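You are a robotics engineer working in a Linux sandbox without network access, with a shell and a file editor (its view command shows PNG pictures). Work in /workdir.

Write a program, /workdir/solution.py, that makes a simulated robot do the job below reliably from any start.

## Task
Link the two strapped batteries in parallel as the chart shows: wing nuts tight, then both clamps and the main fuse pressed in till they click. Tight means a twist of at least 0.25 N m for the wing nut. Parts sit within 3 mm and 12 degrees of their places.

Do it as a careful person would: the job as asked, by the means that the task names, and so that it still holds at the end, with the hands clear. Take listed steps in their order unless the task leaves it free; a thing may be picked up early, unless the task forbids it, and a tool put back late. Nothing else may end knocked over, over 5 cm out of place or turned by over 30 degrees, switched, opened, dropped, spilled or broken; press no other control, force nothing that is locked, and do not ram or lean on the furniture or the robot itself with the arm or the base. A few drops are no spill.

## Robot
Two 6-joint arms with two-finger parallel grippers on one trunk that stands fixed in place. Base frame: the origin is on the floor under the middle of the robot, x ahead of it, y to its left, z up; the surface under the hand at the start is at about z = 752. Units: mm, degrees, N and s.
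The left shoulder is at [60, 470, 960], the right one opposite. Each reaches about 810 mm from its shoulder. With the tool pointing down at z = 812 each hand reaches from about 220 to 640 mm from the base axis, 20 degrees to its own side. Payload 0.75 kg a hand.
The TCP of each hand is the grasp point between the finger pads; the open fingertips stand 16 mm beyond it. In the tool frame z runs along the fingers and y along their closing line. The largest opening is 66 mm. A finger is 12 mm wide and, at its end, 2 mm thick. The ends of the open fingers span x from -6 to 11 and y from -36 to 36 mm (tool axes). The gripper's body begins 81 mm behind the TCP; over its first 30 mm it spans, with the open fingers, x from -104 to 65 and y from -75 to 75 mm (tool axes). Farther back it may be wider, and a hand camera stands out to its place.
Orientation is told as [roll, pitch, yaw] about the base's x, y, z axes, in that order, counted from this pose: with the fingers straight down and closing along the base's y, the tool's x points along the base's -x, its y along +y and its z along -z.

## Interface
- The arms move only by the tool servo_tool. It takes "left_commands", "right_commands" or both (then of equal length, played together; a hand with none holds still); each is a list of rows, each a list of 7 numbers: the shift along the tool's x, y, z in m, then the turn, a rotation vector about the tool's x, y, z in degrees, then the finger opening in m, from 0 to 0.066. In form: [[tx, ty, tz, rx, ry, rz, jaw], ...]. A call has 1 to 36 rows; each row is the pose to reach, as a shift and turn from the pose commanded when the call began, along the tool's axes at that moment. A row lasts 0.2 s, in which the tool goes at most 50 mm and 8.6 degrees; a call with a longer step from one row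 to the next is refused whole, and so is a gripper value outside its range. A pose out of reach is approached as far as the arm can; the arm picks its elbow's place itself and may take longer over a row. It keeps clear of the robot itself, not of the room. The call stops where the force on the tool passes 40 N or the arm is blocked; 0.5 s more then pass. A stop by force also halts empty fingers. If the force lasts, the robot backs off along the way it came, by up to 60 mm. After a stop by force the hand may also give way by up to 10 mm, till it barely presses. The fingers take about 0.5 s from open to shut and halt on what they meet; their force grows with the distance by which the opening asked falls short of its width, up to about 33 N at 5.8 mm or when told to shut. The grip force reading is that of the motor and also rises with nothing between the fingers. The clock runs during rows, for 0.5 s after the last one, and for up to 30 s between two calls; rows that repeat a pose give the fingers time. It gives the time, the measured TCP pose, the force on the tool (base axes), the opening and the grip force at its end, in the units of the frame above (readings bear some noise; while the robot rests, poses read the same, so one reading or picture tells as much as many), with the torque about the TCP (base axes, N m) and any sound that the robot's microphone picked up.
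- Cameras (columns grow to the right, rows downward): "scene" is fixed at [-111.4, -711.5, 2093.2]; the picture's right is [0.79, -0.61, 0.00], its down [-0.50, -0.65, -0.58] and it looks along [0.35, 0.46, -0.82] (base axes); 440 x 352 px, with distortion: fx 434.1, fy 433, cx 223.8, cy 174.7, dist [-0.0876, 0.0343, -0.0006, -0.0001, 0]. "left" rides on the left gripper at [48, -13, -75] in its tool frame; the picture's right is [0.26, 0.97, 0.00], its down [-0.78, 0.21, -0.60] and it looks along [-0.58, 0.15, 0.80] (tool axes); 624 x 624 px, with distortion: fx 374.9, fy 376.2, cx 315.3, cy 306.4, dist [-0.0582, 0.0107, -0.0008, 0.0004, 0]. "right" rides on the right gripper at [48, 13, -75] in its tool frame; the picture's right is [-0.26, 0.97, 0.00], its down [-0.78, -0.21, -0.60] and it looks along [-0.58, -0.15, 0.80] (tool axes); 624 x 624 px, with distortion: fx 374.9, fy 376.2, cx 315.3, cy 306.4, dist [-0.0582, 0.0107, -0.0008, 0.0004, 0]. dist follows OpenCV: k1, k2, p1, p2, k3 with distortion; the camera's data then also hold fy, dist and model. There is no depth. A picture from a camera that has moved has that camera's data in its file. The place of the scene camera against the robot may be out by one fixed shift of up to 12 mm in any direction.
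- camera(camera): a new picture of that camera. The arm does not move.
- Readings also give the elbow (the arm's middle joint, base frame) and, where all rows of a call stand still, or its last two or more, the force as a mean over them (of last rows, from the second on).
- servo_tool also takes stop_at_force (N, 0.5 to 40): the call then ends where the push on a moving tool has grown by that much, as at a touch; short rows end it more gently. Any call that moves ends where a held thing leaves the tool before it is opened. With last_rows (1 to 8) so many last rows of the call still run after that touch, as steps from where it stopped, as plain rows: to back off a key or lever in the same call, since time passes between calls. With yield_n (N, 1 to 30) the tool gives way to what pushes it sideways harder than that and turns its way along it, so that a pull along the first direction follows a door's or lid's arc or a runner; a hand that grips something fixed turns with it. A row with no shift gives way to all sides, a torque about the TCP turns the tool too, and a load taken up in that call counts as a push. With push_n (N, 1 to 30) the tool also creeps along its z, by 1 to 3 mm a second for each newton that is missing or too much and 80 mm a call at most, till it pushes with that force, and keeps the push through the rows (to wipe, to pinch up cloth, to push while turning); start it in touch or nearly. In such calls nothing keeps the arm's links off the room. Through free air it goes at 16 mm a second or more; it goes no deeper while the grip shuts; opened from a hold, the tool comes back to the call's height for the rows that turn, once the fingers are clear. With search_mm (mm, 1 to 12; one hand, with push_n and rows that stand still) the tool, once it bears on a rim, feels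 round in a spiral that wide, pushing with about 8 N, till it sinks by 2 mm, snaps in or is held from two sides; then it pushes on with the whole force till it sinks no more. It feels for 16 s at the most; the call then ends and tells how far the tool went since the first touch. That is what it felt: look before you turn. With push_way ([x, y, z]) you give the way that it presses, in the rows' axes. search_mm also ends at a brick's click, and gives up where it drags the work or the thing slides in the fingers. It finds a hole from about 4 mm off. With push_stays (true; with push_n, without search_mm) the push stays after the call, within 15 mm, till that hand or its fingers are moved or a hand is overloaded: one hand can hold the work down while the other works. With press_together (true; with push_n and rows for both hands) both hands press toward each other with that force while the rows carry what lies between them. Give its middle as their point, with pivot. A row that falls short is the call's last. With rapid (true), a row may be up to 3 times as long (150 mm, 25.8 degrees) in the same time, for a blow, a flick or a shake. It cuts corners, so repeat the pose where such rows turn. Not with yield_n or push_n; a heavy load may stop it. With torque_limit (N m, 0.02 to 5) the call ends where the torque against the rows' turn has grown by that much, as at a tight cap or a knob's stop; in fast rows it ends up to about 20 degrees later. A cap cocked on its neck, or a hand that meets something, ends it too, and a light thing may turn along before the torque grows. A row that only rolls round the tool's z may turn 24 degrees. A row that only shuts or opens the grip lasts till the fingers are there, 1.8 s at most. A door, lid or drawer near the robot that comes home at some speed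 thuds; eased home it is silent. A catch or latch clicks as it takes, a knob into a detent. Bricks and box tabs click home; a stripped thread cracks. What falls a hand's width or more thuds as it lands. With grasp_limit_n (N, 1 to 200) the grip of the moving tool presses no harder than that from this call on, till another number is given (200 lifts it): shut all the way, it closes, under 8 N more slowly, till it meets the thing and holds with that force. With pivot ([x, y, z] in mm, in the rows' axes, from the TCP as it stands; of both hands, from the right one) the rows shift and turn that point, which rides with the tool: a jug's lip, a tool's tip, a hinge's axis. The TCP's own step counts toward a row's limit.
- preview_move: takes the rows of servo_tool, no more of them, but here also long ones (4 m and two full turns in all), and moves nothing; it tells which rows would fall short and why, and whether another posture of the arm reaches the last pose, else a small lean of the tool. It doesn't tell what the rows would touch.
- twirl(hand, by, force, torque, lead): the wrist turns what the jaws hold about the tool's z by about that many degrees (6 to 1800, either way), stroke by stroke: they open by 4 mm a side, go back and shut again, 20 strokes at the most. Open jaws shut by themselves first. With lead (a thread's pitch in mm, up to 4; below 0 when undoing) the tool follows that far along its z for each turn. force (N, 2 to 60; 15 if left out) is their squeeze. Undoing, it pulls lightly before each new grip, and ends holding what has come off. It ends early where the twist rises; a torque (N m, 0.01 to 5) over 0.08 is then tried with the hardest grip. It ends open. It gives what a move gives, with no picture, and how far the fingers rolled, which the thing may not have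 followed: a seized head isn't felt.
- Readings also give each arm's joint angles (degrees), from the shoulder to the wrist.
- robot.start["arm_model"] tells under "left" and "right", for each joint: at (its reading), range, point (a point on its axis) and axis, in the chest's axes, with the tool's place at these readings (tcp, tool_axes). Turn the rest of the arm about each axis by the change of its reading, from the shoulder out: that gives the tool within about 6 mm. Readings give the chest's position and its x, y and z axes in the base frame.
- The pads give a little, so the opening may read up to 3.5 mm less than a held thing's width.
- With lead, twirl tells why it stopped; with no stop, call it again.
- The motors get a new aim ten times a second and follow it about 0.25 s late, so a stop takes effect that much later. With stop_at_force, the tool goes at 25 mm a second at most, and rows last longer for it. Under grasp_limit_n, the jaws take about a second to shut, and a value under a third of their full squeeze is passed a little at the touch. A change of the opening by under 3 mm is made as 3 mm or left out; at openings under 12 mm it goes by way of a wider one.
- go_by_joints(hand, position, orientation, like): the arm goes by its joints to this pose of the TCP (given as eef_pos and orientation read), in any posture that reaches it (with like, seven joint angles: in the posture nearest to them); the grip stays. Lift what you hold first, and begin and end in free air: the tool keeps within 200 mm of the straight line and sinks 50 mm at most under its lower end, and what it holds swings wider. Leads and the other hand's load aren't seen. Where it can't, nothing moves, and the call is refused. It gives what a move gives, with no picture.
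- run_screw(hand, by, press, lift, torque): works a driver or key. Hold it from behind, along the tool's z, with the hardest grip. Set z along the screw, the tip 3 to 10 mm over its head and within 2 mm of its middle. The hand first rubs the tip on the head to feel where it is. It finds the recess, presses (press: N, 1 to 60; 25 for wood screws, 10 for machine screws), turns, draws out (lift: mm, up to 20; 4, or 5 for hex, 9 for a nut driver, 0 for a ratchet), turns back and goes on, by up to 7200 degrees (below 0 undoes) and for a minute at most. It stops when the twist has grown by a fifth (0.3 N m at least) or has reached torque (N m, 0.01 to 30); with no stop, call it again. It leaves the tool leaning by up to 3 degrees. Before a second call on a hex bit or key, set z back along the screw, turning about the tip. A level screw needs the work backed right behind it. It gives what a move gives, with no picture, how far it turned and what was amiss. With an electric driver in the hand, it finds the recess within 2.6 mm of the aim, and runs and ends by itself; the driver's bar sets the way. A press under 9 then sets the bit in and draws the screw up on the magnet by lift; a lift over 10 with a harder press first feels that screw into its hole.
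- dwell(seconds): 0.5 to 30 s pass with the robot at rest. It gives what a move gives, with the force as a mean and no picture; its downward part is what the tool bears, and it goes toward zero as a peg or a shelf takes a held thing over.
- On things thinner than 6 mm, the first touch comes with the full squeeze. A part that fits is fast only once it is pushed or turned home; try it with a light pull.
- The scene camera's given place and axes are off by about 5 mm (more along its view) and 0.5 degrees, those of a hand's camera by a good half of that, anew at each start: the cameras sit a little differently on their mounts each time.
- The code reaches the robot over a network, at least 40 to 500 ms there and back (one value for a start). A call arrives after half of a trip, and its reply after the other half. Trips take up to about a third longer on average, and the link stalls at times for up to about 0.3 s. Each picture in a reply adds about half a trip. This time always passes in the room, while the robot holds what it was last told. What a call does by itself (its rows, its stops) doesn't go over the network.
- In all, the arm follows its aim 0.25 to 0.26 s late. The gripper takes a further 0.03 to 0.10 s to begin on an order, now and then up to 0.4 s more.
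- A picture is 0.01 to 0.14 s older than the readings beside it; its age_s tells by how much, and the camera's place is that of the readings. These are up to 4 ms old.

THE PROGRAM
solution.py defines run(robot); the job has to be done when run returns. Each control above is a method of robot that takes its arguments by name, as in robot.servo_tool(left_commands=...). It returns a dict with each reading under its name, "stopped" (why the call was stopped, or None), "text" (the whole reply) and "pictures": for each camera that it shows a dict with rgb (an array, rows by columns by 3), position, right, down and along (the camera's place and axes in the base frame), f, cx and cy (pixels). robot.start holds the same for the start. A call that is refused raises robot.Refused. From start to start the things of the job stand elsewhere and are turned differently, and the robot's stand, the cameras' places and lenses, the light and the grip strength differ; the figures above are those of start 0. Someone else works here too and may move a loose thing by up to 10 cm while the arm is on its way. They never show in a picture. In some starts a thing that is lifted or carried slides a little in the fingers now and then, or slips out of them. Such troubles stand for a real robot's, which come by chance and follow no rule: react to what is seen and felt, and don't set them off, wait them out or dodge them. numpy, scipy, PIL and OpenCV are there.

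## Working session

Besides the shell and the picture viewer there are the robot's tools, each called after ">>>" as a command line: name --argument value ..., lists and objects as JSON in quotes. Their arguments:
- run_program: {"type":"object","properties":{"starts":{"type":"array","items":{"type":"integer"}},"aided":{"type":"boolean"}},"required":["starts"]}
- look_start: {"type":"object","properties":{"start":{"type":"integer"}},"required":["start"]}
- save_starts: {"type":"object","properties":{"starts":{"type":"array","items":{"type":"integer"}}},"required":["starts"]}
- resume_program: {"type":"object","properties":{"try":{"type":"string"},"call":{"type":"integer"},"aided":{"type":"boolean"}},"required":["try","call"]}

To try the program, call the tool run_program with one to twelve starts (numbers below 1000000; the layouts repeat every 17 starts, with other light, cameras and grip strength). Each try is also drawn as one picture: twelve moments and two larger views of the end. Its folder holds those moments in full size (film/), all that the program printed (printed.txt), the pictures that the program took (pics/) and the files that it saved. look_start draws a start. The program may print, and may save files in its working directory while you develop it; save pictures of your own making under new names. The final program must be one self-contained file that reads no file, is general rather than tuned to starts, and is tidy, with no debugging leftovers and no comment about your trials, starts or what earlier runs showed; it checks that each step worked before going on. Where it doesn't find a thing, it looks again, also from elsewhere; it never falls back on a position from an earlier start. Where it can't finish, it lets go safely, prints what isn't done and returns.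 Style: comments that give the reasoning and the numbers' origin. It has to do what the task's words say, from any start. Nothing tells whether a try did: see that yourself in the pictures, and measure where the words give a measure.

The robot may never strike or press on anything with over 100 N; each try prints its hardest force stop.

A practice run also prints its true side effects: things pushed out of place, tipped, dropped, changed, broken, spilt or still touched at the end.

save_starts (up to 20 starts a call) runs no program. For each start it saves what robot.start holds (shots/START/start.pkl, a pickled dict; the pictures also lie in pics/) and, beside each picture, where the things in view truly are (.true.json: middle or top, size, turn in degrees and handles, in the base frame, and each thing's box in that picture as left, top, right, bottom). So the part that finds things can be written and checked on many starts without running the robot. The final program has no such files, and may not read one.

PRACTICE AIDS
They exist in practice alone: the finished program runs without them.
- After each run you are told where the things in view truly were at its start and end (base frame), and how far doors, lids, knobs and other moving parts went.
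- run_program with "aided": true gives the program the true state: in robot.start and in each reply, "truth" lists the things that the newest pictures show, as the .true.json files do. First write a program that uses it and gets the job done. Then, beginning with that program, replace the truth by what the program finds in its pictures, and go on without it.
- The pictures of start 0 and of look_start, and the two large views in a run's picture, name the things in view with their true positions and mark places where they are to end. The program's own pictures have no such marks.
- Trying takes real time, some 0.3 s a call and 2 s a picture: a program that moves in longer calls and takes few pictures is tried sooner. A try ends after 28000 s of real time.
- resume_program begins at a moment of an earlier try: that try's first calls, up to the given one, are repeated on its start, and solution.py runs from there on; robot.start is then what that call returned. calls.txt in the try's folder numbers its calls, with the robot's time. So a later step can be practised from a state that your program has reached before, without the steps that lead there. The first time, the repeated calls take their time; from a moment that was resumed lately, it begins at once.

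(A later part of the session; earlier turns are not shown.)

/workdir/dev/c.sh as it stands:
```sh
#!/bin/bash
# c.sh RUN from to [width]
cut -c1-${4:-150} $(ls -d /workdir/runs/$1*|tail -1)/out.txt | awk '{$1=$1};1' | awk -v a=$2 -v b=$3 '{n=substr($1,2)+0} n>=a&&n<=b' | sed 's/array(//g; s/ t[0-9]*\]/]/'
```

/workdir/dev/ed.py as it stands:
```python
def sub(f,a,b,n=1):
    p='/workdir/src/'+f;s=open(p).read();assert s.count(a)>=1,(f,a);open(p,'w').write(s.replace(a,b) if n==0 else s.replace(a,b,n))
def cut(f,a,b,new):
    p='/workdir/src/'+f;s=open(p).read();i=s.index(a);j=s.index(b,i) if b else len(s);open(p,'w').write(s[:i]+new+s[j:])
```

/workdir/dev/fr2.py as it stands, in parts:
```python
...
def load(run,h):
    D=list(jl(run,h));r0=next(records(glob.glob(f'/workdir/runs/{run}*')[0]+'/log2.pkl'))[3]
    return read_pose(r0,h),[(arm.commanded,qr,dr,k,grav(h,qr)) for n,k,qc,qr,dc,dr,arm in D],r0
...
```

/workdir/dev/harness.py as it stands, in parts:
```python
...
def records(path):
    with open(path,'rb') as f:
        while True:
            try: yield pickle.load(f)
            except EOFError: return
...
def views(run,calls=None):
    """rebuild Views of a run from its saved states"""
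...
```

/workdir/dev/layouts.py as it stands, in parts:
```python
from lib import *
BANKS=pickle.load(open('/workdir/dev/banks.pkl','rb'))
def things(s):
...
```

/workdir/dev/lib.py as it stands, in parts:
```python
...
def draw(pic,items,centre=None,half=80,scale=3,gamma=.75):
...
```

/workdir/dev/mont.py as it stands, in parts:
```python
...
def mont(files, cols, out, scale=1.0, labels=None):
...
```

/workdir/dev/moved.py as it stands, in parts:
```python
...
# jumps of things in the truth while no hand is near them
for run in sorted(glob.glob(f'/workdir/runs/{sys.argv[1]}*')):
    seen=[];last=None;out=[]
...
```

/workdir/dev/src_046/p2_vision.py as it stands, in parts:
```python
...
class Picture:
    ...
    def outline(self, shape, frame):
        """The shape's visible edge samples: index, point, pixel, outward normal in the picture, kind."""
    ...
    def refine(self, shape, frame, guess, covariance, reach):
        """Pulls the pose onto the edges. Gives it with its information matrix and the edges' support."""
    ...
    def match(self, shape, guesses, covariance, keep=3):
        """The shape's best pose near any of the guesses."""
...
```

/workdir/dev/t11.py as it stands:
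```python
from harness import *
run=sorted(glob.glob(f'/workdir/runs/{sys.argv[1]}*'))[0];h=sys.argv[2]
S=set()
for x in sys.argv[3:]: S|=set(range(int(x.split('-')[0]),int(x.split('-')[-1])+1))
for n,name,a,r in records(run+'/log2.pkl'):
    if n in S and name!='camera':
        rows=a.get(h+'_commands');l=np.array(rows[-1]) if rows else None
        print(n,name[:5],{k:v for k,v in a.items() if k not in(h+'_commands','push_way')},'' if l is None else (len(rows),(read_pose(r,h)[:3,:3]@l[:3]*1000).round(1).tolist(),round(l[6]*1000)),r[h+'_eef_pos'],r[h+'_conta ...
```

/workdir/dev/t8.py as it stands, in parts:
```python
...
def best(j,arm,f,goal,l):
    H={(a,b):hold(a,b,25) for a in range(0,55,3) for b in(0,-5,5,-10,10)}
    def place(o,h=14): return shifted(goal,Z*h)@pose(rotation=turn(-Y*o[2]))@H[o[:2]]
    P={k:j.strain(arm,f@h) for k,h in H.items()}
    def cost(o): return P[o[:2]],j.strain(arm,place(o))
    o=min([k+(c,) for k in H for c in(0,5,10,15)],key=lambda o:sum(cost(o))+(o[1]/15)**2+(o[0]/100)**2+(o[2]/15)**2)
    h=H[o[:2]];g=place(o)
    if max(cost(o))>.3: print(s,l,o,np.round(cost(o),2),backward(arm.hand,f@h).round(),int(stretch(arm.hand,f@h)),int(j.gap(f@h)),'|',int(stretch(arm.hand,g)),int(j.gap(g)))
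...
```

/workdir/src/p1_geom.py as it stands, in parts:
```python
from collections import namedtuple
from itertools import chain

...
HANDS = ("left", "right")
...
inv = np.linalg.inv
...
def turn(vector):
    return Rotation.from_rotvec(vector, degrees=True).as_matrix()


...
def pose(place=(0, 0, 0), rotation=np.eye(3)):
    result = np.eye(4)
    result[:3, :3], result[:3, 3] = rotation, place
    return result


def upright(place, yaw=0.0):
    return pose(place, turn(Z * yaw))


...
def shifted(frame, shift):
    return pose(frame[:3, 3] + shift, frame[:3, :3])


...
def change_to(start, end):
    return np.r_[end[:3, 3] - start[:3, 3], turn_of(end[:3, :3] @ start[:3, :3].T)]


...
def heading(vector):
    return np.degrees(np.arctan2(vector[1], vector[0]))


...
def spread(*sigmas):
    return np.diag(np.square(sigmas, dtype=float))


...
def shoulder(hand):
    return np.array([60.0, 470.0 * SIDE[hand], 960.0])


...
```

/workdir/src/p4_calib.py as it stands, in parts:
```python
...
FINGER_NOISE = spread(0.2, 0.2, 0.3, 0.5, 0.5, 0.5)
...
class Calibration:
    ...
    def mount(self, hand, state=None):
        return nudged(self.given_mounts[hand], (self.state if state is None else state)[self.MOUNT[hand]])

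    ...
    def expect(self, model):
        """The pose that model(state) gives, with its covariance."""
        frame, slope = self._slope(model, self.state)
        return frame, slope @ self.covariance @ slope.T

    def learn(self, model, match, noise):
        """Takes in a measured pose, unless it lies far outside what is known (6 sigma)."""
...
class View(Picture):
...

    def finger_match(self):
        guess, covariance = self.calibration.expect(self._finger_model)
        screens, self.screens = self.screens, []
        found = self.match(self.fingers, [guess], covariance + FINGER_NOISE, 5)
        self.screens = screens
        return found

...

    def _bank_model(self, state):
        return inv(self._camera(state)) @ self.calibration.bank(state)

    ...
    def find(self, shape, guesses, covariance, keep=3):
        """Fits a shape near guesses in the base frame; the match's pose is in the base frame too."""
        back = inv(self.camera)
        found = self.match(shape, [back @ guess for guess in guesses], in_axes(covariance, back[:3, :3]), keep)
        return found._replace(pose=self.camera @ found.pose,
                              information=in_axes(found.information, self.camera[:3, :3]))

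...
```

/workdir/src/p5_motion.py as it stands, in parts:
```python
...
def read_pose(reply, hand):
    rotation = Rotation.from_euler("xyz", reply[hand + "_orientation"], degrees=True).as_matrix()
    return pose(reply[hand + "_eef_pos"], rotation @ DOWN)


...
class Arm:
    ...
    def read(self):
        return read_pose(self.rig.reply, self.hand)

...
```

```bash
cd /workdir; dev/c.sh 048_start8 905 938 130 | grep -v "scan\|again"; dev/c.sh 048_start11 1085 1207 130 | grep -v "scan\|again"
```

```text
[905] holder 0.54 58.28 [ 0.45 -1.2 1.08 0.07 0.59 0.33]
[910] lowered fuse {} [ 0.92 -0.18 7.68] [ 0.91 -0.69 -0.12] [-10.9 -4.8 9.9]
[911] < servo_tool the right tool went since the first touch: [-0.6, 0.5, -5.1] | stopped in row 10 (right hand): it sank
[913] lowered fuse {'search_mm': 5} [0.57 0.59 3.32] [ 1.98 -3.15 -0.34] [-2.6 -0.3 -2. ]
[914] press 16 [-0.41 -0.13 -0.9 ] [ 9. 2.3 12.2] [ 667.13 -194.71 792.84] 20.8
[915] press 23 [-0.41 -0.13 -0.9 ] [16.6 6.7 15.8] [ 666.59 -195.37 792.28] 20.8
[916] press 30 [-0.41 -0.13 -0.9 ] [27.2 11. 20. ] [ 666.22 -195.62 791.6 ] 20.8
[917] press 30 [-0.41 -0.13 -0.9 ] [31.2 13.2 21.9] [ 666.08 -195.91 791.34] 21.0
[918] < servo_tool stopped in row 1 (right hand): the force on the tool passed its limit at 40 N (the readings are from af
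[921] holder 0.61 59.61 [ 0.53 -1.23 1.47 -0.26 1.03 -0.37]
[928] lowered fuse {} [0.93 0.62 7.01] [ 0.83 -0.86 0.3 ] [-15.6 -5.3 11. ]
[929] < servo_tool the right tool went since the first touch: [-0.2, -0.2, -7.0] | heard: snap | stopped in row 10 (right
[931] lowered fuse {'search_mm': 5} [0.43 1.13 0.87] [ 0.84 -2.71 0.51] [-3.2 -0.2 1.7]
[934] not risen [ -3.03 -1.06 -10. -0.73 1.07 -0.24] [ 2. 0.6 -3.3]
[937] seated fuse 0.76 [ 0.14 1.44 0.36 0.63 -0. 0.54]
[938] All done.
[938] real 1493
[1087] seat [-23.49 0. 178.46]
[1091] holder 0.56 58.0 [-0.55 2.72 2.12 -0.16 0.41 -0.26]
[1098] lowered fuse {} [3.78 1.51 8.33] [ 0.55 -0.56 0.32] [-10.9 -2.1 10.3]
[1099] < servo_tool the right tool went since the first touch: [-2.2, 0.2, -5.1] | stopped in row 10 (right hand): it sank
[1101] held 0.69 69 [ 0.52 0.21 -3.14 0.11 2.53 0.94] 20.2
[1101] lowered fuse {'search_mm': 5} [0.55 0.62 6.21] [-1.5 -0.14 -0.11] [1. 0.2 3.5]
[1105] holder 0.58 60.2 [-0.66 3.04 2.22 -0.16 0.78 -0.15]
[1112] lowered fuse {} [4.75 0.2 9.79] [-0.89 -1.55 -0.4 ] [-5.5 -1. 10.9]
[1113] < servo_tool the right tool went since the first touch: [-3.6, 0.0, -5.3] | stopped in row 10 (right hand): it sank
[1115] lowered fuse {'search_mm': 5} [0.44 0.87 7.19] [-2.17 -1.03 -0.17] [-2.8 -0.5 0.9]
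[1119] holder 0.63 58.52 [-0.59 3.46 1.91 0.01 0.64 -0.27]
[1126] lowered fuse {} [ 7.2 0.5 13.01] [-0.63 -1.96 -0.62] [-7.7 -2.2 11.4]
[1127] < servo_tool the right tool went since the first touch: [-6.4, 0.0, -6.9] | stopped in row 10 (right hand): it sank
[1129] lowered fuse {'search_mm': 5} [0.54 0.7 7.28] [-1.54 -1.39 -0.09] [ 3. -0.2 3.1]
[1133] holder 0.58 60.7 [-0.66 3.15 2.2 -0.12 1.11 -0.22]
[1133] Trouble with the fuse: the fuse would not go onto its seat.
[1139] == the fuse
[1148] left at fuse 0.32 31.17 [-0.63 -0.66 3.87 7.54 0.12 1.19]
[1181] take 0.85 93.75 [-0.03 0.29 0.88 -0.82 0. 0.02]
[1182] at grasp [ 0.11 0.78 1.2 0.24 -0.21 -0.06] [ 53.3 38.3 55.8 1.6 82.1 -35.8] [1.1 1. 1.1]
[1186] seat [ -0. -15. 0.]
[1190] holder 0.62 60.23 [-0.42 2.91 2.54 0.12 1.24 -0.29]
[1196] lowered fuse {} [0.32 0.53 6.24] [-0.99 0.2 -0.24] [-11.6 -1.8 9.7]
[1197] < servo_tool the right tool went since the first touch: [-0.5, 0.4, -4.3]
[1199] lowered fuse {'search_mm': 5} [0.75 1.07 2.17] [-1.06 -2.74 -0.02] [-5.7 -2.9 10.7]
[1200] < servo_tool heard: snap
[1200] press 16 [-0.47 -0.07 -0.88] [ 8.5 -1.5 14.7] [ 674.1 -387.71 786.46] 20.9
[1203] not risen [ -5.79 4.53 -19.55 -0.09 2.1 0.1 ] [ 1. -1.2 -3. ]
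[1206] seated fuse 0.7 [-0.03 0.21 0.4 -1.12 -0. 0.05]
[1207] All done.
[1207] real 1850
```

```bash
cd /workdir; python - <<'E'
import sys;sys.path.insert(0,'dev')
from harness import *
for run in sorted(glob.glob('runs/04[3-8]*')):
    last=None;out=[]
    if not os.path.exists(run+'/log2.pkl'): continue
    for n,name,a,r in records(run+'/log2.pkl'):
        if name=='servo_tool' and a.get('push_n',0)>=8:
            h='left' if 'left_commands' in a else 'right';t=read_pose(r,h);w=r[h+'_gripper_width']
            if 18<w<33:
                R=turn(Z*heading(t[:3,3]-shoulder(h)));al=t[:3,:3]@a.get('push_way',Z)@R;F=np.array(r[h+'_contact_force'])@R
                out.append(f"{'F' if w<25 else 'C'+h[0]}{a['push_n']}{'s' if 'search_mm' in a else ''} w{al[0]:.2f} ({F[0]:.0f},{F[1]:.0f},{F[2]:.0f}){'!' if 'snap' in r['text'] else ''}")
    if out: print(run[5:],' | '.join(out))
E
```

```text
043_start0 Cr10s w-0.01 (-1,1,1) | Cr15 w-0.01 (-4,-1,15) | Cr20 w-0.02 (-7,-1,20) | Cr25 w-0.03 (-10,0,24)! | Cl10s w0.00 (-0,-2,7) | Cl15 w-0.03 (5,-3,15)!
044_start0 Cr8 w-0.03 (-2,-1,6) | Cr8s w-0.04 (-3,-0,3) | Cr16 w-0.01 (-5,-0,16) | Cr23 w-0.03 (-10,-0,23)! | Cl8 w-0.02 (6,1,8) | Cl16 w-0.01 (-0,0,15)! | F8 w-0.03 (-6,-0,9) | F8s w-0.01 (-15,-1,13) | F16 w-0.04 (-17,-1,17) | F23 w-0.04 (-19,-2,24)!
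046_start14 Cr8 w-0.03 (4,-2,9) | Cr16 w-0.22 (4,-2,14) | Cr23 w-0.22 (5,-2,24)! | Cl8 w-0.02 (5,1,9) | Cl8s w-0.01 (-1,0,3) | Cl16 w-0.16 (3,0,16) | Cl23 w-0.18 (2,1,25)! | F8 w-0.03 (-15,1,8) | F8s w-0.01 (-1,0,-2)!
047_start3 Cr8 w-0.01 (-0,-2,8) | Cr8s w0.00 (-1,-1,4) | Cr16 w-0.37 (3,-1,17) | Cr23 w-0.39 (5,-0,26)! | Cl8 w-0.02 (6,1,6) | Cl8s w-0.02 (-4,-1,2) | Cl16 w-0.26 (6,1,14) | Cl23 w-0.28 (12,-0,20) | Cl30 w-0.28 (21,0,26) | Cl30 w-0.32 (23,0,28) | F8 w-0.02 (-6,-0,11) | F8s w-0.00 (-3,1,3) | F16 w-0.44 (8,0,12) | F23 w-0.45 (14,-1,20)!
048_start11 Cr8 w-0.02 (-3,-2,8) | Cr8s w-0.02 (-2,1,4) | Cr16 w-0.40 (1,-0,17) | Cr23 w-0.41 (3,-2,26)! | Cl8 w-0.04 (1,3,11) | Cl8s w-0.05 (2,-0,2) | Cl16 w-0.19 (10,0,13) | Cl23 w-0.19 (15,-0,18)! | F8 w-0.03 (-10,-1,10) | F8s w-0.05 (2,1,4) | F8 w-0.02 (-5,-0,11) | F8s w-0.05 (-4,1,3) | F8 w-0.03 (-7,-2,11) | F8s w-0.06 (-2,1,2) | F8 w-0.04 (-13,-1,9) | F8s w0.00 (-6,-2,11) | F16 w-0.48 (8,-3,15)!
048_start18 Cr8 w-0.01 (1,-0,8) | Cr8s w-0.05 (-2,0,1) | Cr16 w-0.28 (2,-1,16) | Cr23 w-0.30 (1,0,24)! | Cl8 w-0.03 (8,2,6) | Cl16 w-0.19 (6,2,15) | Cl23 w-0.19 (10,1,22)! | F8 w-0.03 (-8,0,11) | F8s w-0.05 (-5,-0,6) | F8 w-0.02 (-9,0,9) | F8s w-0.02 (-4,-0,2) | F16 w-0.44 (8,1,13) | F23 w-0.46 (17,-1,18)!
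048_start8 Cr8 w-0.03 (0,-2,9) | Cr16 w-0.26 (-1,-1,16) | Cr23 w-0.26 (-1,-2,25)! | Cl8 w-0.03 (3,1,10) | Cl16 w-0.19 (1,0,17) | Cl23 w-0.19 (-0,-0,24)! | F8 w-0.02 (-11,1,10) | F8s w-0.00 (-1,1,-3) | F16 w-0.40 (9,-2,12) | F23 w-0.42 (18,-1,16) | F30 w-0.42 (29,-1,20) | F30 w-0.45 (34,-1,22) | F8 w-0.03 (-15,1,10) | F8s w-0.01 (-5,1,2)!
```

```bash
cd /workdir; dev/c.sh 048_start11 55 82 170 | grep -v "scan"; python dev/t11.py 048_start11 right 61 62 63 64 65 66 67 68; echo; dev/c.sh 048_start11 560 600 150| grep -v "scan"; echo;  dev/c.sh 048_start11 835 870 250 | grep -v "scan" | sed 's/servo_tool//; s/approached as far as the arm can//'
```

```text
[59] again red lug 0.7 82 [ 2.6 4.7 -1.6 -0.6 -0.6 0.6]
[62] take 0.74 88.61 [ 0.53 0.5 0.48 -0.17 -0.34 0.08]
[65] at grasp [-0.04 -0.79 5.05 -0.12 -0.12 0.13] [ -13. 18.8 135.2 7.9 30.9 -143.5] [-8.1 -0.2 25.5]
[66] < servo_tool stopped in row 1 (right hand): the force on the tool passed its limit at 40 N (the readings are from after the stop); the commanded pose is now th
[79] near 0.58 50 [-0.08 3.18 -0.28]
[79] ring [ 0.07 -0.65 22.65] [0.28 0.48 0.37] [ 46.9 10.8 95.3 7.3 70.9 -64.6] 452.02
61 dwell {'seconds': 0.5}  [326.5, -519.1, 779.2] [0.1, -0.6, 2.2] 29.9 
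63 servo {} (5, [-0.1, 2.7, -27.3], 30) [324.8, -517.1, 756.9] [-4.1, 0.0, 23.6] 30.6 
64 servo {} (1, [4.0, -1.0, 1.0], 30) [325.0, -517.0, 756.8] [-7.8, -0.4, 25.5] 31.0 
65 servo {} (1, [-0.0, -0.0, 0.0], 30) [325.0, -517.0, 756.8] [-8.1, -0.2, 25.5] 31.0 
66 servo {} (1, [0.0, 0.0, 0.0], 0) [322.7, -518.8, 757.2] [-3.8, -1.8, -0.4] 12.2 stopped in row 1 (right hand): the force on the tool passed its limit at 40 N (the readings are from after the stop); the commanded pose is now the measured one
67 servo {} (3, [4.8, -1.5, 28.0], 0) [322.2, -518.8, 780.5] [-0.6, 0.5, -3.0] 10.8 
68 dwell {'seconds': 0.5}  [322.4, -518.9, 780.8] [-1.4, 0.7, -3.2] 10.8 

[578] < servo_tool heard: thud
[600] < servo_tool stopped in row 5 (right hand): the torque grew by the amount asked; the commanded pose is now the measured one
[600] stopped 10 [ 47.1 11.6 96.8 -1.5 72.3 -39.9] [-0.06 -0.04 0.01] 25.9

[840] again wing nut 0.78 142 [ -3.2 -2.6 -1.6 0.4 0.6 -12. ]
[843] take 0.72 130.69 [ 0.02 0.94 -0.09 0.2 0.42 -0.56]
[844] at grasp [-0.35 -0.66 -0.58 0.23 -0.38 -0.34] [ 47.1 25.4 134.3 -173.3 18.9 175.3] [-1.9 1.2 2.8]
[849] <  left hand out of reach, : row 3 (row 3: the arm can't take that pose from this posture; short by 9.0 mm and 0.0 degrees)
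[850] <  left hand out of reach, : row 1 (row 1: the arm can't take that pose from this posture; short by 15.0 mm and 0.0 degrees)
[852] near 0.29 5 [-0.59 -0.08 2.21]
[852] near 0.29 6 [-1.26 -0.51 3.62]
[853] <  left hand out of reach, : row 1 (row 1: the arm can't take that pose from this posture; short by 8.0 mm and 0.0 degrees)
[854] <  left hand out of reach, : row 1 (row 1: the arm can't take that pose from this posture; short by 41.0 mm and 1.0 degrees)
[855] <  left hand out of reach, : row 1 (row 1: the arm can't take that pose from this posture; short by 41.0 mm and 1.0 degrees)
[856] <  stopped in row 4 (left hand): the force on the tool passed its limit at 47 N (the readings are from after the stop); the commanded pose is now the measured one
[859] lowered wing nut {} [ 8.47 113.39 -71.65] [ 3.5 -0.17 -1.33] [-0.5 3.1 3.3]
[862] lowered wing nut {'search_mm': 5} [ 3.57 113. -153.55] [ 2.84 0.6 -2.46] [0. 1.4 0.8]
[864] <  stopped in row 17 (left hand): the force on the tool passed its limit at 40 N (the readings are from after the stop); the commanded pose is now the measured one
[864] Trouble with the nut on the left + stud: the left arm was stopped: stopped in row 17 (left hand): the force on the tool passed its limit at 40 N (the readings are from after the stop); the commanded pose is now the measured one.
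[866] <  left hand out of reach, : row 20 (row 20: the arm can't take that pose from this posture; short by 16.0 mm and 1.0 degrees)
[867] <  left hand out of reach, : row 2 (row 2: the arm can't take that pose from this posture; short by 6.0 mm and 1.0 degrees)
[870] == the nut on the left + stud
```

```bash
cd /workdir; dev/c.sh 048_start21 570 612 200 | grep -v "scan"| sed 's/servo_tool//; s/approached as far as the arm can//'; python - <<'E'
import sys;sys.path.insert(0,'dev')
from harness import *
for n,name,a,r in records('runs/048_start11/log2.pkl'):
    if name=='camera' and 515<n<625: print(n,a['camera'][0],[(t['name'][:7],*np.round(t['centre']).astype(int),t.get('yaw'),t.get('tilt')) for t in r['truth'] if 'lug' in t['name'] and 'red' in t['name'] or 'nut' in t['name']])
    if name=='servo_tool' and 570<n<582: print(n,r['right_eef_pos'],r['right_joint angles'][-1],r['right_gripper_width'],r['right_contact_force'],r['right_ft_torque'])
E
```

```text
[572] gain 70.41
[577] sweep sweep 5.67 751.77 27.48
[581] nut on 0.65 108.51 3.94 27.71 (29, 938.0, 0)
[582] == the nut on the right + stud
[592] <  right hand out of reach, : row 21 (row 21: joint 6 at its end (1 is at the shoulder); short by 12.0 mm and 7.0 degrees)
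[594] again wing nut 0.15 29 [12.4 18.3 0.7 -0.8 0.1 -2.5]
[600] again wing nut 0.65 117 [ 1.2 6.9 -2.6 -0.7 -0.5 -0. ]
[603] take 0.72 129.71 [-0.59 1.18 -0.73 0.05 -0.1 0.04]
[606] at grasp [ 1.9 1. 1.07 -0.34 -0.02 0.2 ] [ 21.6 51.7 66.3 24.1 62.6 -97.6] [2.2 0.9 1. ]
517 r [('red rin', 326, 2, 929, -118.0, 5), ('red rin', 325, -161, 929, 118.0, 4), ('wing nu', 436, -362, 751, -28.0, 0), ('wing nu', 605, -180, 937, -86.0, 0), ('wing nu', 290, 196, 751, -27.0, 0)]
522 r [('red rin', 326, 2, 929, -118.0, 5), ('red rin', 325, -161, 929, 118.0, 4), ('wing nu', 434, -362, 777, -27.0, 1), ('wing nu', 605, -180, 937, -86.0, 0), ('wing nu', 290, 196, 751, -27.0, 0)]
526 r [('red rin', 326, 2, 929, -118.0, 5), ('red rin', 325, -161, 929, 118.0, 4), ('wing nu', 336, -181, 959, 151.0, 1), ('wing nu', 605, -180, 937, -86.0, 0), ('wing nu', 290, 196, 751, -27.0, 0)]
533 r [('red rin', 326, 2, 929, -118.0, 5), ('red rin', 325, -161, 929, 118.0, 4), ('wing nu', 339, -176, 946, 151.0, 5), ('wing nu', 605, -180, 937, -86.0, 0), ('wing nu', 290, 196, 751, -27.0, 0)]
536 r [('red rin', 326, 2, 929, -118.0, 4), ('red rin', 325, -161, 929, 118.0, 4), ('wing nu', 340, -172, 943, 150.0, 32), ('wing nu', 605, -180, 937, -86.0, 0), ('wing nu', 290, 196, 751, -27.0, 0)]
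540 r [('red rin', 326, 2, 929, -118.0, 5), ('red rin', 325, -161, 929, 118.0, 5), ('wing nu', 334, -182, 954, 151.0, 4), ('wing nu', 605, -180, 937, -86.0, 0), ('wing nu', 290, 196, 751, -27.0, 0)]
547 r [('red rin', 326, 2, 929, -118.0, 5), ('red rin', 325, -161, 929, 118.0, 5), ('wing nu', 335, -180, 944, 151.0, 0), ('wing nu', 605, -180, 937, -86.0, 0), ('wing nu', 290, 196, 751, -27.0, 0)]
555 r [('red rin', 325, 2, 929, -118.0, 5), ('red rin', 325, -161, 929, 118.0, 5), ('wing nu', 335, -180, 944, 122.0, 0), ('wing nu', 605, -180, 937, -86.0, 0), ('wing nu', 290, 196, 751, -27.0, 0)]
571 [337.1, -180.4, 949.7] -101.9 26.3 [0.5, -0.1, 2.0] [-0.06, 0.05, -0.01]
572 [336.0, -181.0, 949.2] 103.3 25.9 [-0.4, -0.5, 1.4] [-0.02, 0.0, 0.11]
573 [335.9, -181.0, 949.1] 104.1 47.9 [-1.2, -0.9, 0.3] [-0.03, -0.02, 0.06]
574 [337.2, -180.0, 949.7] -101.2 47.9 [1.3, 1.0, 0.7] [-0.07, 0.04, -0.05]
575 [337.4, -179.7, 949.4] -101.7 25.9 [1.2, 0.6, 1.2] [-0.1, 0.05, -0.02]
576 [336.0, -181.0, 949.2] 103.5 26.3 [0.6, -0.9, 1.5] [0.02, -0.03, 0.08]
577 [335.8, -181.0, 949.2] 103.8 48.2 [-0.8, -1.0, -0.1] [-0.03, 0.01, 0.01]
578 [336.6, -180.0, 949.9] -101.1 48.2 [-0.8, 0.0, 1.1] [0.07, 0.03, 0.0]
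579 [337.0, -179.9, 949.4] -101.6 26.3 [2.0, 1.7, 0.8] [-0.03, 0.06, -0.04]
580 [336.2, -181.1, 949.0] 103.3 25.9 [-0.3, -0.8, 0.9] [-0.01, -0.07, 0.09]
581 [336.1, -180.9, 949.0] 104.1 47.9 [-0.6, -0.7, 0.5] [-0.01, -0.05, 0.05]
609 r [('red rin', 328, -1, 929, -107.0, 5), ('red rin', 323, -170, 928, 128.0, 3), ('wing nu', 335, -180, 938, 120.0, 0), ('wing nu', 605, -180, 937, -86.0, 0), ('wing nu', 290, 196, 751, -27.0, 0)]
613 l [('red rin', 328, -1, 929, -107.0, 5), ('red rin', 323, -170, 928, 128.0, 3), ('wing nu', 335, -180, 938, 120.0, 0), ('wing nu', 605, -180, 937, -86.0, 0), ('wing nu', 290, 196, 751, -27.0, 0), ('wing nu', 348, 169, 751, 45.0, 0)]
616 l [('red rin', 328, -1, 929, -107.0, 5), ('red rin', 323, -170, 928, 128.0, 3), ('wing nu', 335, -180, 938, 120.0, 0), ('wing nu', 605, -180, 937, -86.0, 0), ('wing nu', 290, 196, 751, -27.0, 0), ('wing nu', 348, 169, 751, 45.0, 0)]
619 l [('red rin', 328, -1, 929, -107.0, 5), ('red rin', 323, -170, 928, 128.0, 3), ('wing nu', 335, -180, 938, 120.0, 0), ('wing nu', 605, -180, 937, -86.0, 0), ('wing nu', 290, 196, 751, -27.0, 0), ('wing nu', 348, 169, 751, 45.0, 0)]
```

```bash
cd /workdir; grep -h "fingers\|calibrated" runs/048_*/out.txt | cut -c1-150 | sed 's/  */ /g'; cat > dev/t16.py <<'E'
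from harness import *
import pickle
BANKS=pickle.load(open('/workdir/dev/banks.pkl','rb'))
# error of the vision-placed parts against the truth, per run and hand
for run in sorted(glob.glob(f'/workdir/runs/{sys.argv[1]}*')):
    txt=open(run+'/out.txt').read().splitlines()
    calls={int(l[1:].split()[0]) for l in txt if '] take ' in l};out=[]
    for v in views(os.path.basename(run),set(sorted(calls)[:5])):
        tip=at(v.tool,FINGERTIP);t=min(v.truth,key=lambda t:norm(np.array(t['centre'])-tip))
        if 'lug' not in t['name']: continue
        g=upright(np.array(t['centre'])-20.5*way(t['yaw'])-Z*5.6,t['yaw'])
        f=v.find(LUGS[RED if 'red' in t['name'] else DARK].shape,[g],spread(5,5,5,2,2,3),4)
        out.append(f"{v.hand[0]} z{g[2,3]:.0f} {(f.pose[:3,3]-g[:3,3]).round(1)}")
    print(os.path.basename(run),' | '.join(out))
E
python dev/t16.py 048
```

```text
[4 t5] fingers 0.65
[7 t8] fingers 0.64
[10 t12] fingers 0.71
[13 t15] fingers 0.72
[16 t19] fingers 0.73
[32 t42] calibrated left 4 [ 0.01 0.3 -0.04 -1.48 0.06 1.19] [ 0.34 0.93 -0.33 0.07 -0.1 -0.21] [473.25 -76.32 921.6 ]
[36 t48] fingers 0.91
[52 t71] calibrated right 4 [-0.28 0.07 -0.59 0.89 0.63 -1.27] [-2.93 -1.28 4.7 -0.28 0.01 -0.19] [471.56 -79.25 919.69]
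[4 t5] fingers 0.82
[20 t29] calibrated left 4 [ 0.02 -0.03 0.01 -3.45 1.03 1.32] [-0.14 3.72 4.07 -0.11 -0.08 -0.25] [522.48 81.82 922.55]
[24 t34] fingers 0.9
[40 t57] calibrated right 4 [ 0.63 0.48 -0.46 -0.01 -1.46 -2. ] [ 1.98 2.75 1.86 0.06 -0.17 0.12] [519.32 75.78 920.74]
[4 t6] fingers 0.72
[7 t10] fingers 0.72
[10 t14] fingers 0.76
[13 t18] fingers 0.82
[16 t22] fingers 0.81
[32 t50] calibrated left 4 [ 0.06 0.3 0.04 -4.67 -0.4 1.96] [ 3.21 -1.38 -2.73 -0.28 -0.22 -0.28] [481.71 33.45 921.93]
[36 t56] fingers 0.94
[52 t84] calibrated right 4 [-0.58 0.17 -0.18 2.31 -0.4 0.85] [ 0.39 1.74 -2.83 0.02 0.01 0.21] [470.55 23.43 921.91]
[4 t5] fingers 0.84
[20 t26] calibrated left 4 [-0.04 -0.57 0.01 2.12 1.98 -0.05] [-0.23 0.13 3.08 -0.16 0.18 0.26] [509.93 63.91 920.9 ]
[24 t31] fingers 0.88
[40 t52] calibrated right 4 [ 1.61 0.53 -0.03 -3.97 -0.81 1.69] [ 0.82 3.15 -1.94 0.14 0.16 -0.18] [519.39 70.23 918.56]
[4 t5] fingers 0.78
[7 t8] fingers 0.83
[23 t29] calibrated left 4 [ 0.01 -0.02 -0.17 1.51 -3.63 -1.14] [ 2.63 -4.51 -4.49 -0.02 0.03 -0.17] [429.09 65.81 922.46]
[27 t33] fingers 0.98
[43 t54] calibrated right 4 [-0.48 -0.22 0.02 -0.71 -0.16 -2.9 ] [ 4.82 -0.8 -7.39 -0.15 -0.14 0.26] [425.99 63.31 922.38]
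[4 t5] fingers 0.76
[7 t8] fingers 0.85
[23 t32] calibrated left 4 [ 0.01 0.31 -0.19 -3.09 -0.91 -1.69] [ 0.49 -0.88 -0.28 -0.17 0.21 -0.2 ] [429.95 78.27 921.88]
[27 t37] fingers 0.94
[43 t61] calibrated right 4 [ 0.11 0.3 -0.07 -0.43 -1.3 -0.53] [ 4.07 2.87 -1.55 -0.11 -0.06 0.3 ] [423.21 70.53 920.73]
[4 t5] fingers 0.83
[20 t30] calibrated left 4 [-0.01 -0.61 0.23 2.23 0.02 0.89] [-1.52 3.23 2.72 0.33 0.15 0.18] [414.33 64.51 919.5 ]
[24 t36] fingers 0.94
[40 t61] calibrated right 4 [ 0.38 0.36 -0.22 -0.14 -1.89 0.44] [ 2.97 1.95 -0.9 -0.16 -0.22 0.23] [423.74 72.17 919.55]
[4 t5] fingers 0.95
[20 t27] calibrated left 4 [ 0.01 -0.49 0.15 2.62 1.5 1.24] [ 1.32 1.53 -2.42 -0.04 -0.19 -0.2 ] [458.2 113.26 922.91]
[24 t31] fingers 0.97
[40 t52] calibrated right 4 [-0.48 -0.33 -0.08 2.33 1.1 0.48] [-1.34 -0.58 0.69 0. 0.06 0.22] [464.44 121.13 923.25]
048_start11 r z740 [ 2.8  2.  -4.6] | l z923 [ 2.1  2.2 -3.1] | l z740 [-2.3  2.6 -4.7] | r z923 [ 4.1  3.  -1.8]
048_start15 r z740 [ 7.1  3.  -2.7] | l z923 [ 0.5  6.4 -1.2] | l z740 [-3.2  3.7 -1.8] | r z923 [ 0.4  5.6 -2.2] | l z923 [0.2 5.8 0.1]
048_start18 r z740 [ 1.7  1.6 -0.7] | l z923 [ 2.2  3.8 -0.2] | l z740 [-1.5  2.7 -2. ] | r z923 [ 0.6  3.2 -1.7]
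048_start21 r z740 [ 1.5  1.7 -8.6] | l z923 [-1.3 -1.4 -4.2] | l z740 [ 0.4 -1.8 -2.7] | r z923 [ 0.6  3.5 -4.4] | l z923 [ 0.6 -1.3 -0.6]
048_start22 r z740 [ 1.1 -5.3  0.8] | l z923 [ 9.3 -4.2  0.1] | l z740 [14.8 -4.   1.4] | r z923 [ 5.3 -8.8  1.2]
048_start23 r z740 [ 5.4 -1.3 -2.7] | l z923 [ 5.   2.  -1.6] | l z740 [ 2.9  1.9 -2.2] | r z923 [ 3.7 -0.3 -2.8]
048_start24 r z740 [ 7.3  0.7 -1.1] | l z923 [ 3.2 -0.7 -2.5] | l z740 [ 4.   1.4 -4.2] | l z740 [ 3.2  2.2 -3.8] | l z740 [ 3.3  2.  -4.4]
048_start8 r z740 [-2.4  0.7  1.6] | l z923 [-2.9  2.2  1.3] | l z740 [-3.7 -1.8  3.2] | r z923 [-4.4  0.7  1.4]
```

```bash
cd /workdir; cat > dev/t17.py <<'E'
from harness import *
from collections import defaultdict
for run in sys.argv[1:]:
    res=defaultdict(list);first={}
    for v in views(run):
        key=(v.hand,int(round(v.opening/6)*6))
        if len(res[key])>=5 or v.opening<25 or key[1]==36 and v.n%3: continue
        cal=v.calibration;G=cal.given_mounts[v.hand];m=cal.state[cal.MOUNT[v.hand]];first[v.hand]=m[:3]@G[:3,:3]
        v.screens=[];g=inv(cal.mount(v.hand));best=None
        for d in(-6,-3,0,3,6):
            g2=shifted(g,Z*d);f=v.refine(v.fingers,g2,g2,spread(2,2,2,.3,.3,.3),4)
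            if best is None or f.share>best.share: best=f
        if best.share>.7: res[key].append(np.r_[change_to(G,inv(best.pose))[:3]@G[:3,:3],best.share])
    for h in HANDS: print(run,h,'used',first[h].round(1),' '.join(f"{k[1]}:{np.median(res[k],0).round(1)}" for k in sorted(res) if k[0]==h and res[k]))
E
python dev/t17.py 048_start11 048_start21 048_start22 048_start8 | sed 's/  */ /g'
```

```text
048_start11 left used [ 0.9 0.1 -0.4] 30:[ 0.9 0.1 -1.2 0.7] 36:[ 0.5 -0.3 -0.3 0.9] 42:[ 0.6 -0.2 -1.1 0.9] 48:[ 0.8 -0.3 -0.6 0.9] 66:[ 0.8 -0.3 -0.7 0.8]
048_start11 right used [-0.5 -0.3 5.7] 30:[-0.9 -0.6 6.5 0.9] 36:[0.9 1.2 0.5 0.9] 48:[ 0.9 1.2 -0. 0.9] 66:[0.9 1.1 0.1 0.9]
048_start21 left used [-0.1 -1.6 2.6] 30:[-1.4 -0.2 -2.3 0.8] 36:[ 0.5 -2.2 4.5 0.8] 48:[-1.5 -0.5 -2. 0.9] 66:[-1.5 -0.6 -2. 0.9]
048_start21 right used [ 2.8 -0.1 -2.5] 30:[ 4.1 1.3 -7.3 0.9] 36:[ 4.2 1.1 -7. 0.9] 48:[ 4. 0.8 -6.8 1. ] 66:[ 3.8 0.9 -7.1 0.9]
048_start22 left used [-3.7 -0.3 -5.8] 30:[-2.8 -1.5 -1.8 0.9] 66:[-3.9 -0.6 -6. 0.8]
048_start22 right used [-2. 0.8 -8.6] 30:[-1.6 0.9 -9.3 0.9] 36:[-1.6 0.8 -9.1 0.9] 48:[-1.6 0.6 -9. 0.9] 66:[-1.7 0.6 -8.8 0.8]
048_start8 left used [ 1.9 0.7 -2.5] 30:[ 1.5 0.5 -2.9 0.9] 36:[ 1.5 0.2 -2.4 0.8] 48:[ 1.6 0.2 -2.6 0.9] 66:[ 1.6 0.2 -2.3 0.7]
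048_start8 right used [-0.2 0.7 1.4] 30:[0.3 0.9 1. 0.9] 36:[0.3 0.6 1.4 0.8] 42:[0.2 0.6 1.6 0.7] 48:[0.2 0.7 1.3 0.9] 66:[0.1 0.5 1.6 0.9]
```

```bash
cd /workdir/dev; cat > e_tmp.py <<'E'
from ed import *
cut('p4_calib.py','    def finger_match','    def _bank_model','''    def finger_guesses(self):
        """Poses at which the fingers' outline fits. Farther off or nearer, other edges of theirs fit too."""
        guess, covariance = self.calibration.expect(self._finger_model)
        bare = self.unscreened()
        return [bare.match(self.fingers, [shifted(guess, Z * depth)], 0.6 * covariance + FINGER_NOISE, 2).pose
                for depth in (-8, -4, 0, 4, 8)]

    def finger_match(self, guess):
        return self.unscreened().refine(self.fingers, guess, guess, 4 * FINGER_NOISE, 2.5)

    def unscreened(self):
        bare = copy(self)
        bare.screens = []
        return bare

    def learn_fingers(self, found):
        """Takes the camera's seat from the fingers' outline."""
        self.calibration.learn(self._finger_model, found, FINGER_NOISE)

''')
sub('p1_geom.py','from itertools','from copy import copy\nfrom itertools')
E
python e_tmp.py; cat > t18.py <<'E'
from harness import *
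from collections import defaultdict
for run in sorted(glob.glob('/workdir/runs/048*')):
    run=os.path.basename(run);V=defaultdict(dict);allv=defaultdict(list)
    for v in views(run,set(range(700))):
        k=int(round(v.opening/6)*6)
        if k in(30,66,48):
            V[v.hand].setdefault(k,v)
            if k==66 and len(allv[v.hand])<12: allv[v.hand].append(v)
    for h in HANDS:
        vs=list(V[h].values());cal=Calibration(vs[0].calibration.given_mounts);G=cal.given_mounts[h]
        for v in vs: v.calibration=cal
        t0=time.time()
        tries=[g for v in vs for g in v.finger_guesses()]
        fits=[[v.finger_match(g) for v in vs] for g in tries]
        sc=[sum(f.share for f in fs) for fs in fits];best=fits[np.argmax(sc)]
        d=lambda p:(change_to(G,inv(p))[:3]@G[:3,:3]).round(1)
        other=max([s for s,g in zip(sc,tries) if abs(d(g)[2]-d(tries[np.argmax(sc)])[2])>2.5],default=0)
        for v,f in zip(vs,best): v.learn_fingers(f)
        g=inv(cal.mount(h))
        print(run[4:],h[0],list(V[h]),np.round([f.share for f in best],2),'other %.2f'%(other-max(sc)),d(g),[d(f.pose)[2] for f in best],'chk',np.mean([v.finger_match(g).share for v in allv[h]]).round(2),round(time.time()-t0,1))
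E
python t18.py | sed 's/  */ /g'
```

```text
start11 l [30, 66, 48] [0.65 0.72 0.36] other -0.34 [ 0.8 -0.1 -0.8] [-0.9, -0.7, -0.7] chk 0.77 0.9
start11 r [30, 66, 48] [0.9 0.81 0.8 ] other -0.00 [-1.1 -0.7 7. ] [6.7, 7.8, 7.3] chk 0.62 0.9
start15 l [30, 66] [0.82 0.57] other -0.36 [ 3.4 -1.6 3.7] [3.7, 3.8] chk 0.71 0.6
start15 r [30, 66] [0.9 0.74] other -1.65 [ 2.2 -3.2 -0.4] [-0.2, -0.4] chk 0.81 0.6
start18 l [30, 66, 48] [0.68 0.85 0.91] other -0.03 [ 2. -2.7 2.4] [1.9, 3.4, 2.7] chk 0.71 0.9
start18 r [30, 66, 48] [0.94 0.84 0.66] other -0.04 [ 1.6 0.9 -2.8] [-3.1, -2.6, -2.9] chk 0.85 0.9
start21 l [30, 66] [0.82 0.57] other -0.02 [-1.6 -0.5 -2.2] [-2.4, -1.9] chk 0.71 0.5
start21 r [30, 66, 48] [0.84 0.87 0.27] other -0.18 [ 1.4 -0.7 -0.5] [-1.3, -0.1, -0.5] chk 0.78 0.9
start22 l [30, 66] [0.74 0.77] other -0.05 [-3.8 -0.4 -6.1] [-6.2, -6.0] chk 0.76 0.5
start22 r [30, 66, 48] [0.91 0.83 0.64] other -0.05 [-4.7 -1.1 -0.7] [-1.2, -0.3, -0.8] chk 0.78 0.9
start23 l [30, 66, 48] [0.76 0.73 0.92] other -0.01 [-0.9 -0.7 -1.1] [-1.1, -1.1, -1.1] chk 0.76 0.8
start23 r [30, 66, 48] [0.94 0.83 0.39] other -0.14 [ 2.1 -3. -4.3] [-4.3, -4.3, -4.2] chk 0.87 0.8
start24 l [30, 66] [0.83 0.67] other -0.09 [ 0.8 1.7 -3.1] [-3.3, -3.1] chk 0.69 0.5
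start24 r [30, 66] [0.95 0.73] other -0.24 [ 1.4 -2.1 -3. ] [-3.2, -2.9] chk 0.87 0.5
start8 l [30, 66, 48] [0.96 0.75 0.89] other -2.60 [ 1.5 0.5 -2.5] [-2.6, -2.3, -2.6] chk 0.74 0.7
start8 r [30, 66, 48] [0.97 0.75 0.34] other -0.20 [0.1 0.5 1.3] [1.1, 1.7, 1.1] chk 0.86 0.8
```

```bash
cd /workdir/dev; cat > t19.py <<'E'
from harness import *
ims=[]
for v in views('048_start11',{36}):
    G=v.calibration.given_mounts['right'];v.screens=[]
    for d in([-.9,-.6,6.5],[.9,1.2,.2]):
        g=inv(shifted(G,G[:3,:3]@d));f=v.refine(v.fingers,g,g,spread(.4,.4,.4,.4,.4,.4),2.5);print(f.share)
        ims.append(draw(v,[(v.fingers,f.pose)],(320,400),190,2.2,.55))
mont(ims,2,'/workdir/view/a.png',1)
E
python t19.py
```

```text
0.9067024346119547
0.9048250563509117
```

View /workdir/view/a.png

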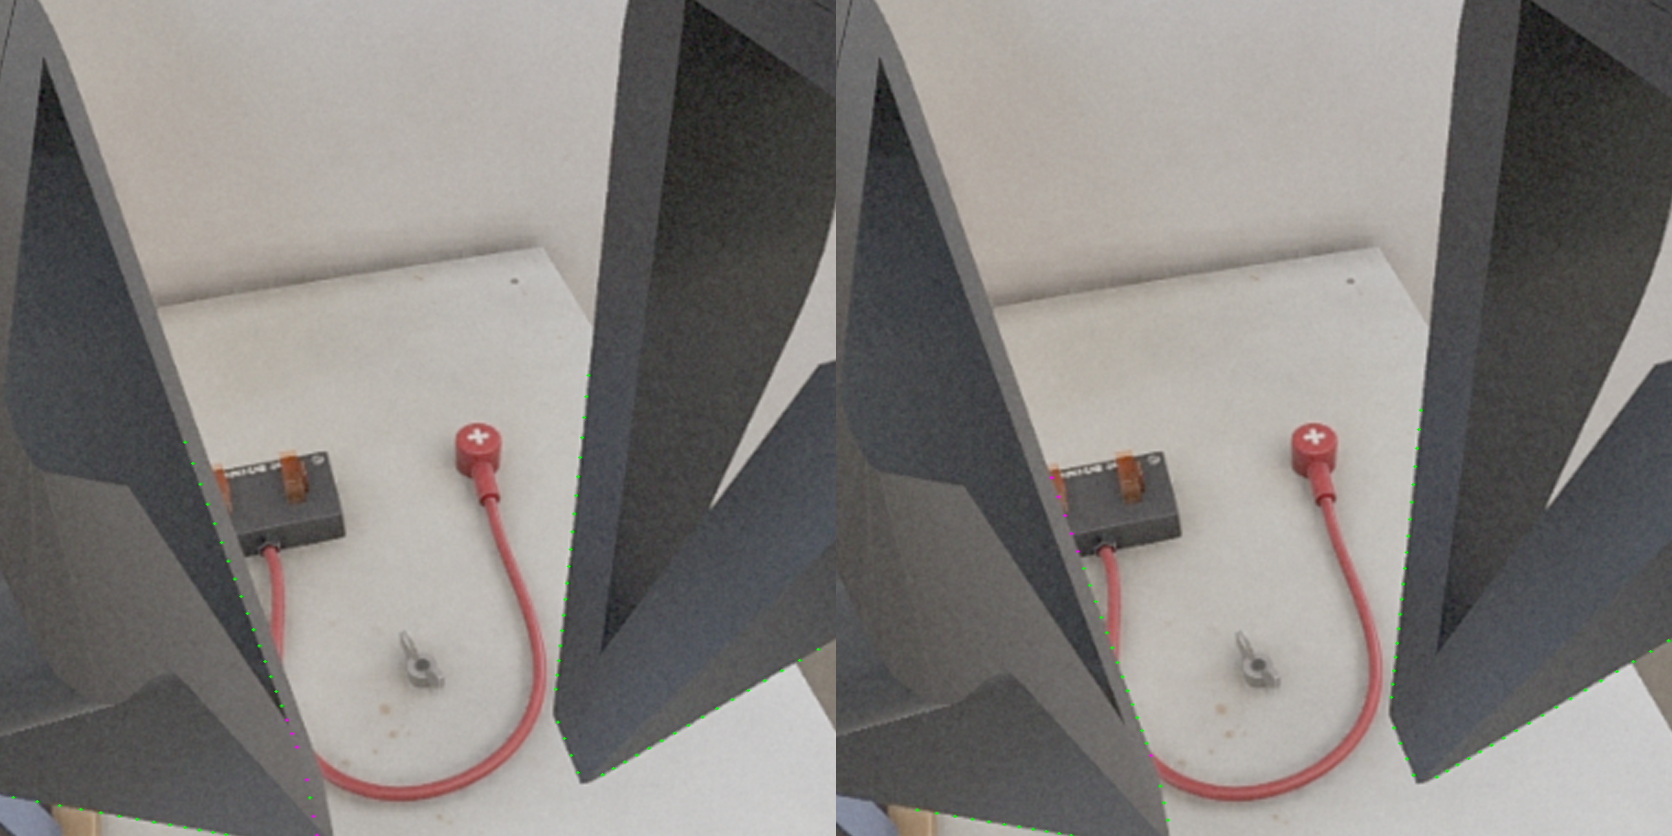

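```bash
cd /workdir/dev; cat > e_tmp.py <<'E'
from ed import *
cut('p4_calib.py','    def finger_guesses','    def learn_fingers','''    def finger_guesses(self):
        """Poses at which the fingers' outline seems to fit."""
        guess, covariance = self.calibration.expect(self._finger_model)
        bare = self.unscreened()
        return [bare.match(self.fingers, [shifted(guess, Z * depth)], 0.6 * covariance + FINGER_NOISE, 2).pose
                for depth in (-8, -4, 0, 4, 8)]

    def finger_match(self, guess):
        """The fingers' fit near a guess, and its worth. The cut-outs in them have edges too, which fit as
        well 7 mm farther off; but only the true outline has the light room beside it."""
        bare = self.unscreened()
        found = bare.refine(self.fingers, guess, guess, 4 * FINGER_NOISE, 2.5)
        _, _, pixels, normals, _ = bare.outline(self.fingers, found.pose)
        u, v = np.clip(np.rint(pixels + 4 * normals), 0, self.size - 1).astype(int).T
        return found, found.share * (self.channels[v, u, 0] ** 2).sum() / max(len(u), 1)

    def unscreened(self):
        bare = copy(self)
        bare.screens = []
        return bare

''')
E
python e_tmp.py; sed -i 's/sc=\[sum(f.share for f in fs) for fs in fits\];best=fits\[np.argmax(sc)\]/sc=[sum(w for f,w in fs) for fs in fits];best=[f for f,w in fits[np.argmax(sc)]]/; s/(other-max(sc))/(other\/max(sc))/; s/v.finger_match(g).share/v.finger_match(g)[0].share/' t18.py; python t18.py | sed 's/  */ /g'
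```

```text
start11 l [30, 66, 48] [0.65 0.72 0.36] other 0.55 [ 0.8 -0.1 -0.8] [-0.9, -0.7, -0.7] chk 0.77 0.8
start11 r [30, 66, 48] [0.87 0.81 0.82] other 0.91 [1.3 1.1 0.1] [0.0, 0.1, 0.1] chk 0.79 0.8
start15 l [30, 66] [0.82 0.57] other 0.73 [ 3.5 -1.6 3.6] [3.5, 3.7] chk 0.71 0.5
start15 r [30, 66] [0.9 0.74] other 0.00 [ 2.2 -3.1 -0.5] [-0.4, -0.4] chk 0.8 0.5
start18 l [30, 66, 48] [0.72 0.72 0.98] other 0.89 [-0.6 -1.2 -4.4] [-4.6, -4.1, -4.4] chk 0.75 0.8
start18 r [30, 66, 48] [0.94 0.84 0.66] other 0.80 [ 1.6 0.9 -2.8] [-3.1, -2.6, -2.9] chk 0.85 0.8
start21 l [30, 66] [0.82 0.57] other 0.90 [-1.6 -0.4 -2.3] [-2.6, -2.1] chk 0.71 0.5
start21 r [30, 66, 48] [0.91 0.84 0.06] other 0.88 [ 4. 1.2 -7.1] [-7.2, -7.2, -7.2] chk 0.84 0.8
start22 l [30, 66] [0.74 0.77] other 0.85 [-3.8 -0.4 -6.1] [-6.2, -6.0] chk 0.76 0.5
start22 r [30, 66, 48] [0.98 0.85 0.52] other 0.79 [-1.4 0.6 -8.7] [-9.1, -8.8, -8.6] chk 0.87 0.8
start23 l [30, 66, 48] [0.76 0.73 0.92] other 0.84 [-0.9 -0.7 -1.1] [-1.1, -1.1, -1.1] chk 0.76 0.8
start23 r [30, 66, 48] [0.94 0.83 0.39] other 0.76 [ 2.1 -3. -4.3] [-4.3, -4.3, -4.2] chk 0.87 0.8
start24 l [30, 66] [0.83 0.67] other 0.83 [ 0.8 1.7 -3.1] [-3.3, -3.1] chk 0.69 0.5
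start24 r [30, 66] [0.95 0.73] other 0.72 [ 1.4 -2.1 -3. ] [-3.1, -2.9] chk 0.87 0.5
start8 l [30, 66, 48] [0.96 0.75 0.89] other 0.00 [ 1.5 0.5 -2.5] [-2.7, -2.3, -2.7] chk 0.74 0.7
start8 r [30, 66, 48] [0.97 0.75 0.34] other 0.57 [0.1 0.5 1.3] [1.1, 1.7, 1.0] chk 0.86 0.8
```

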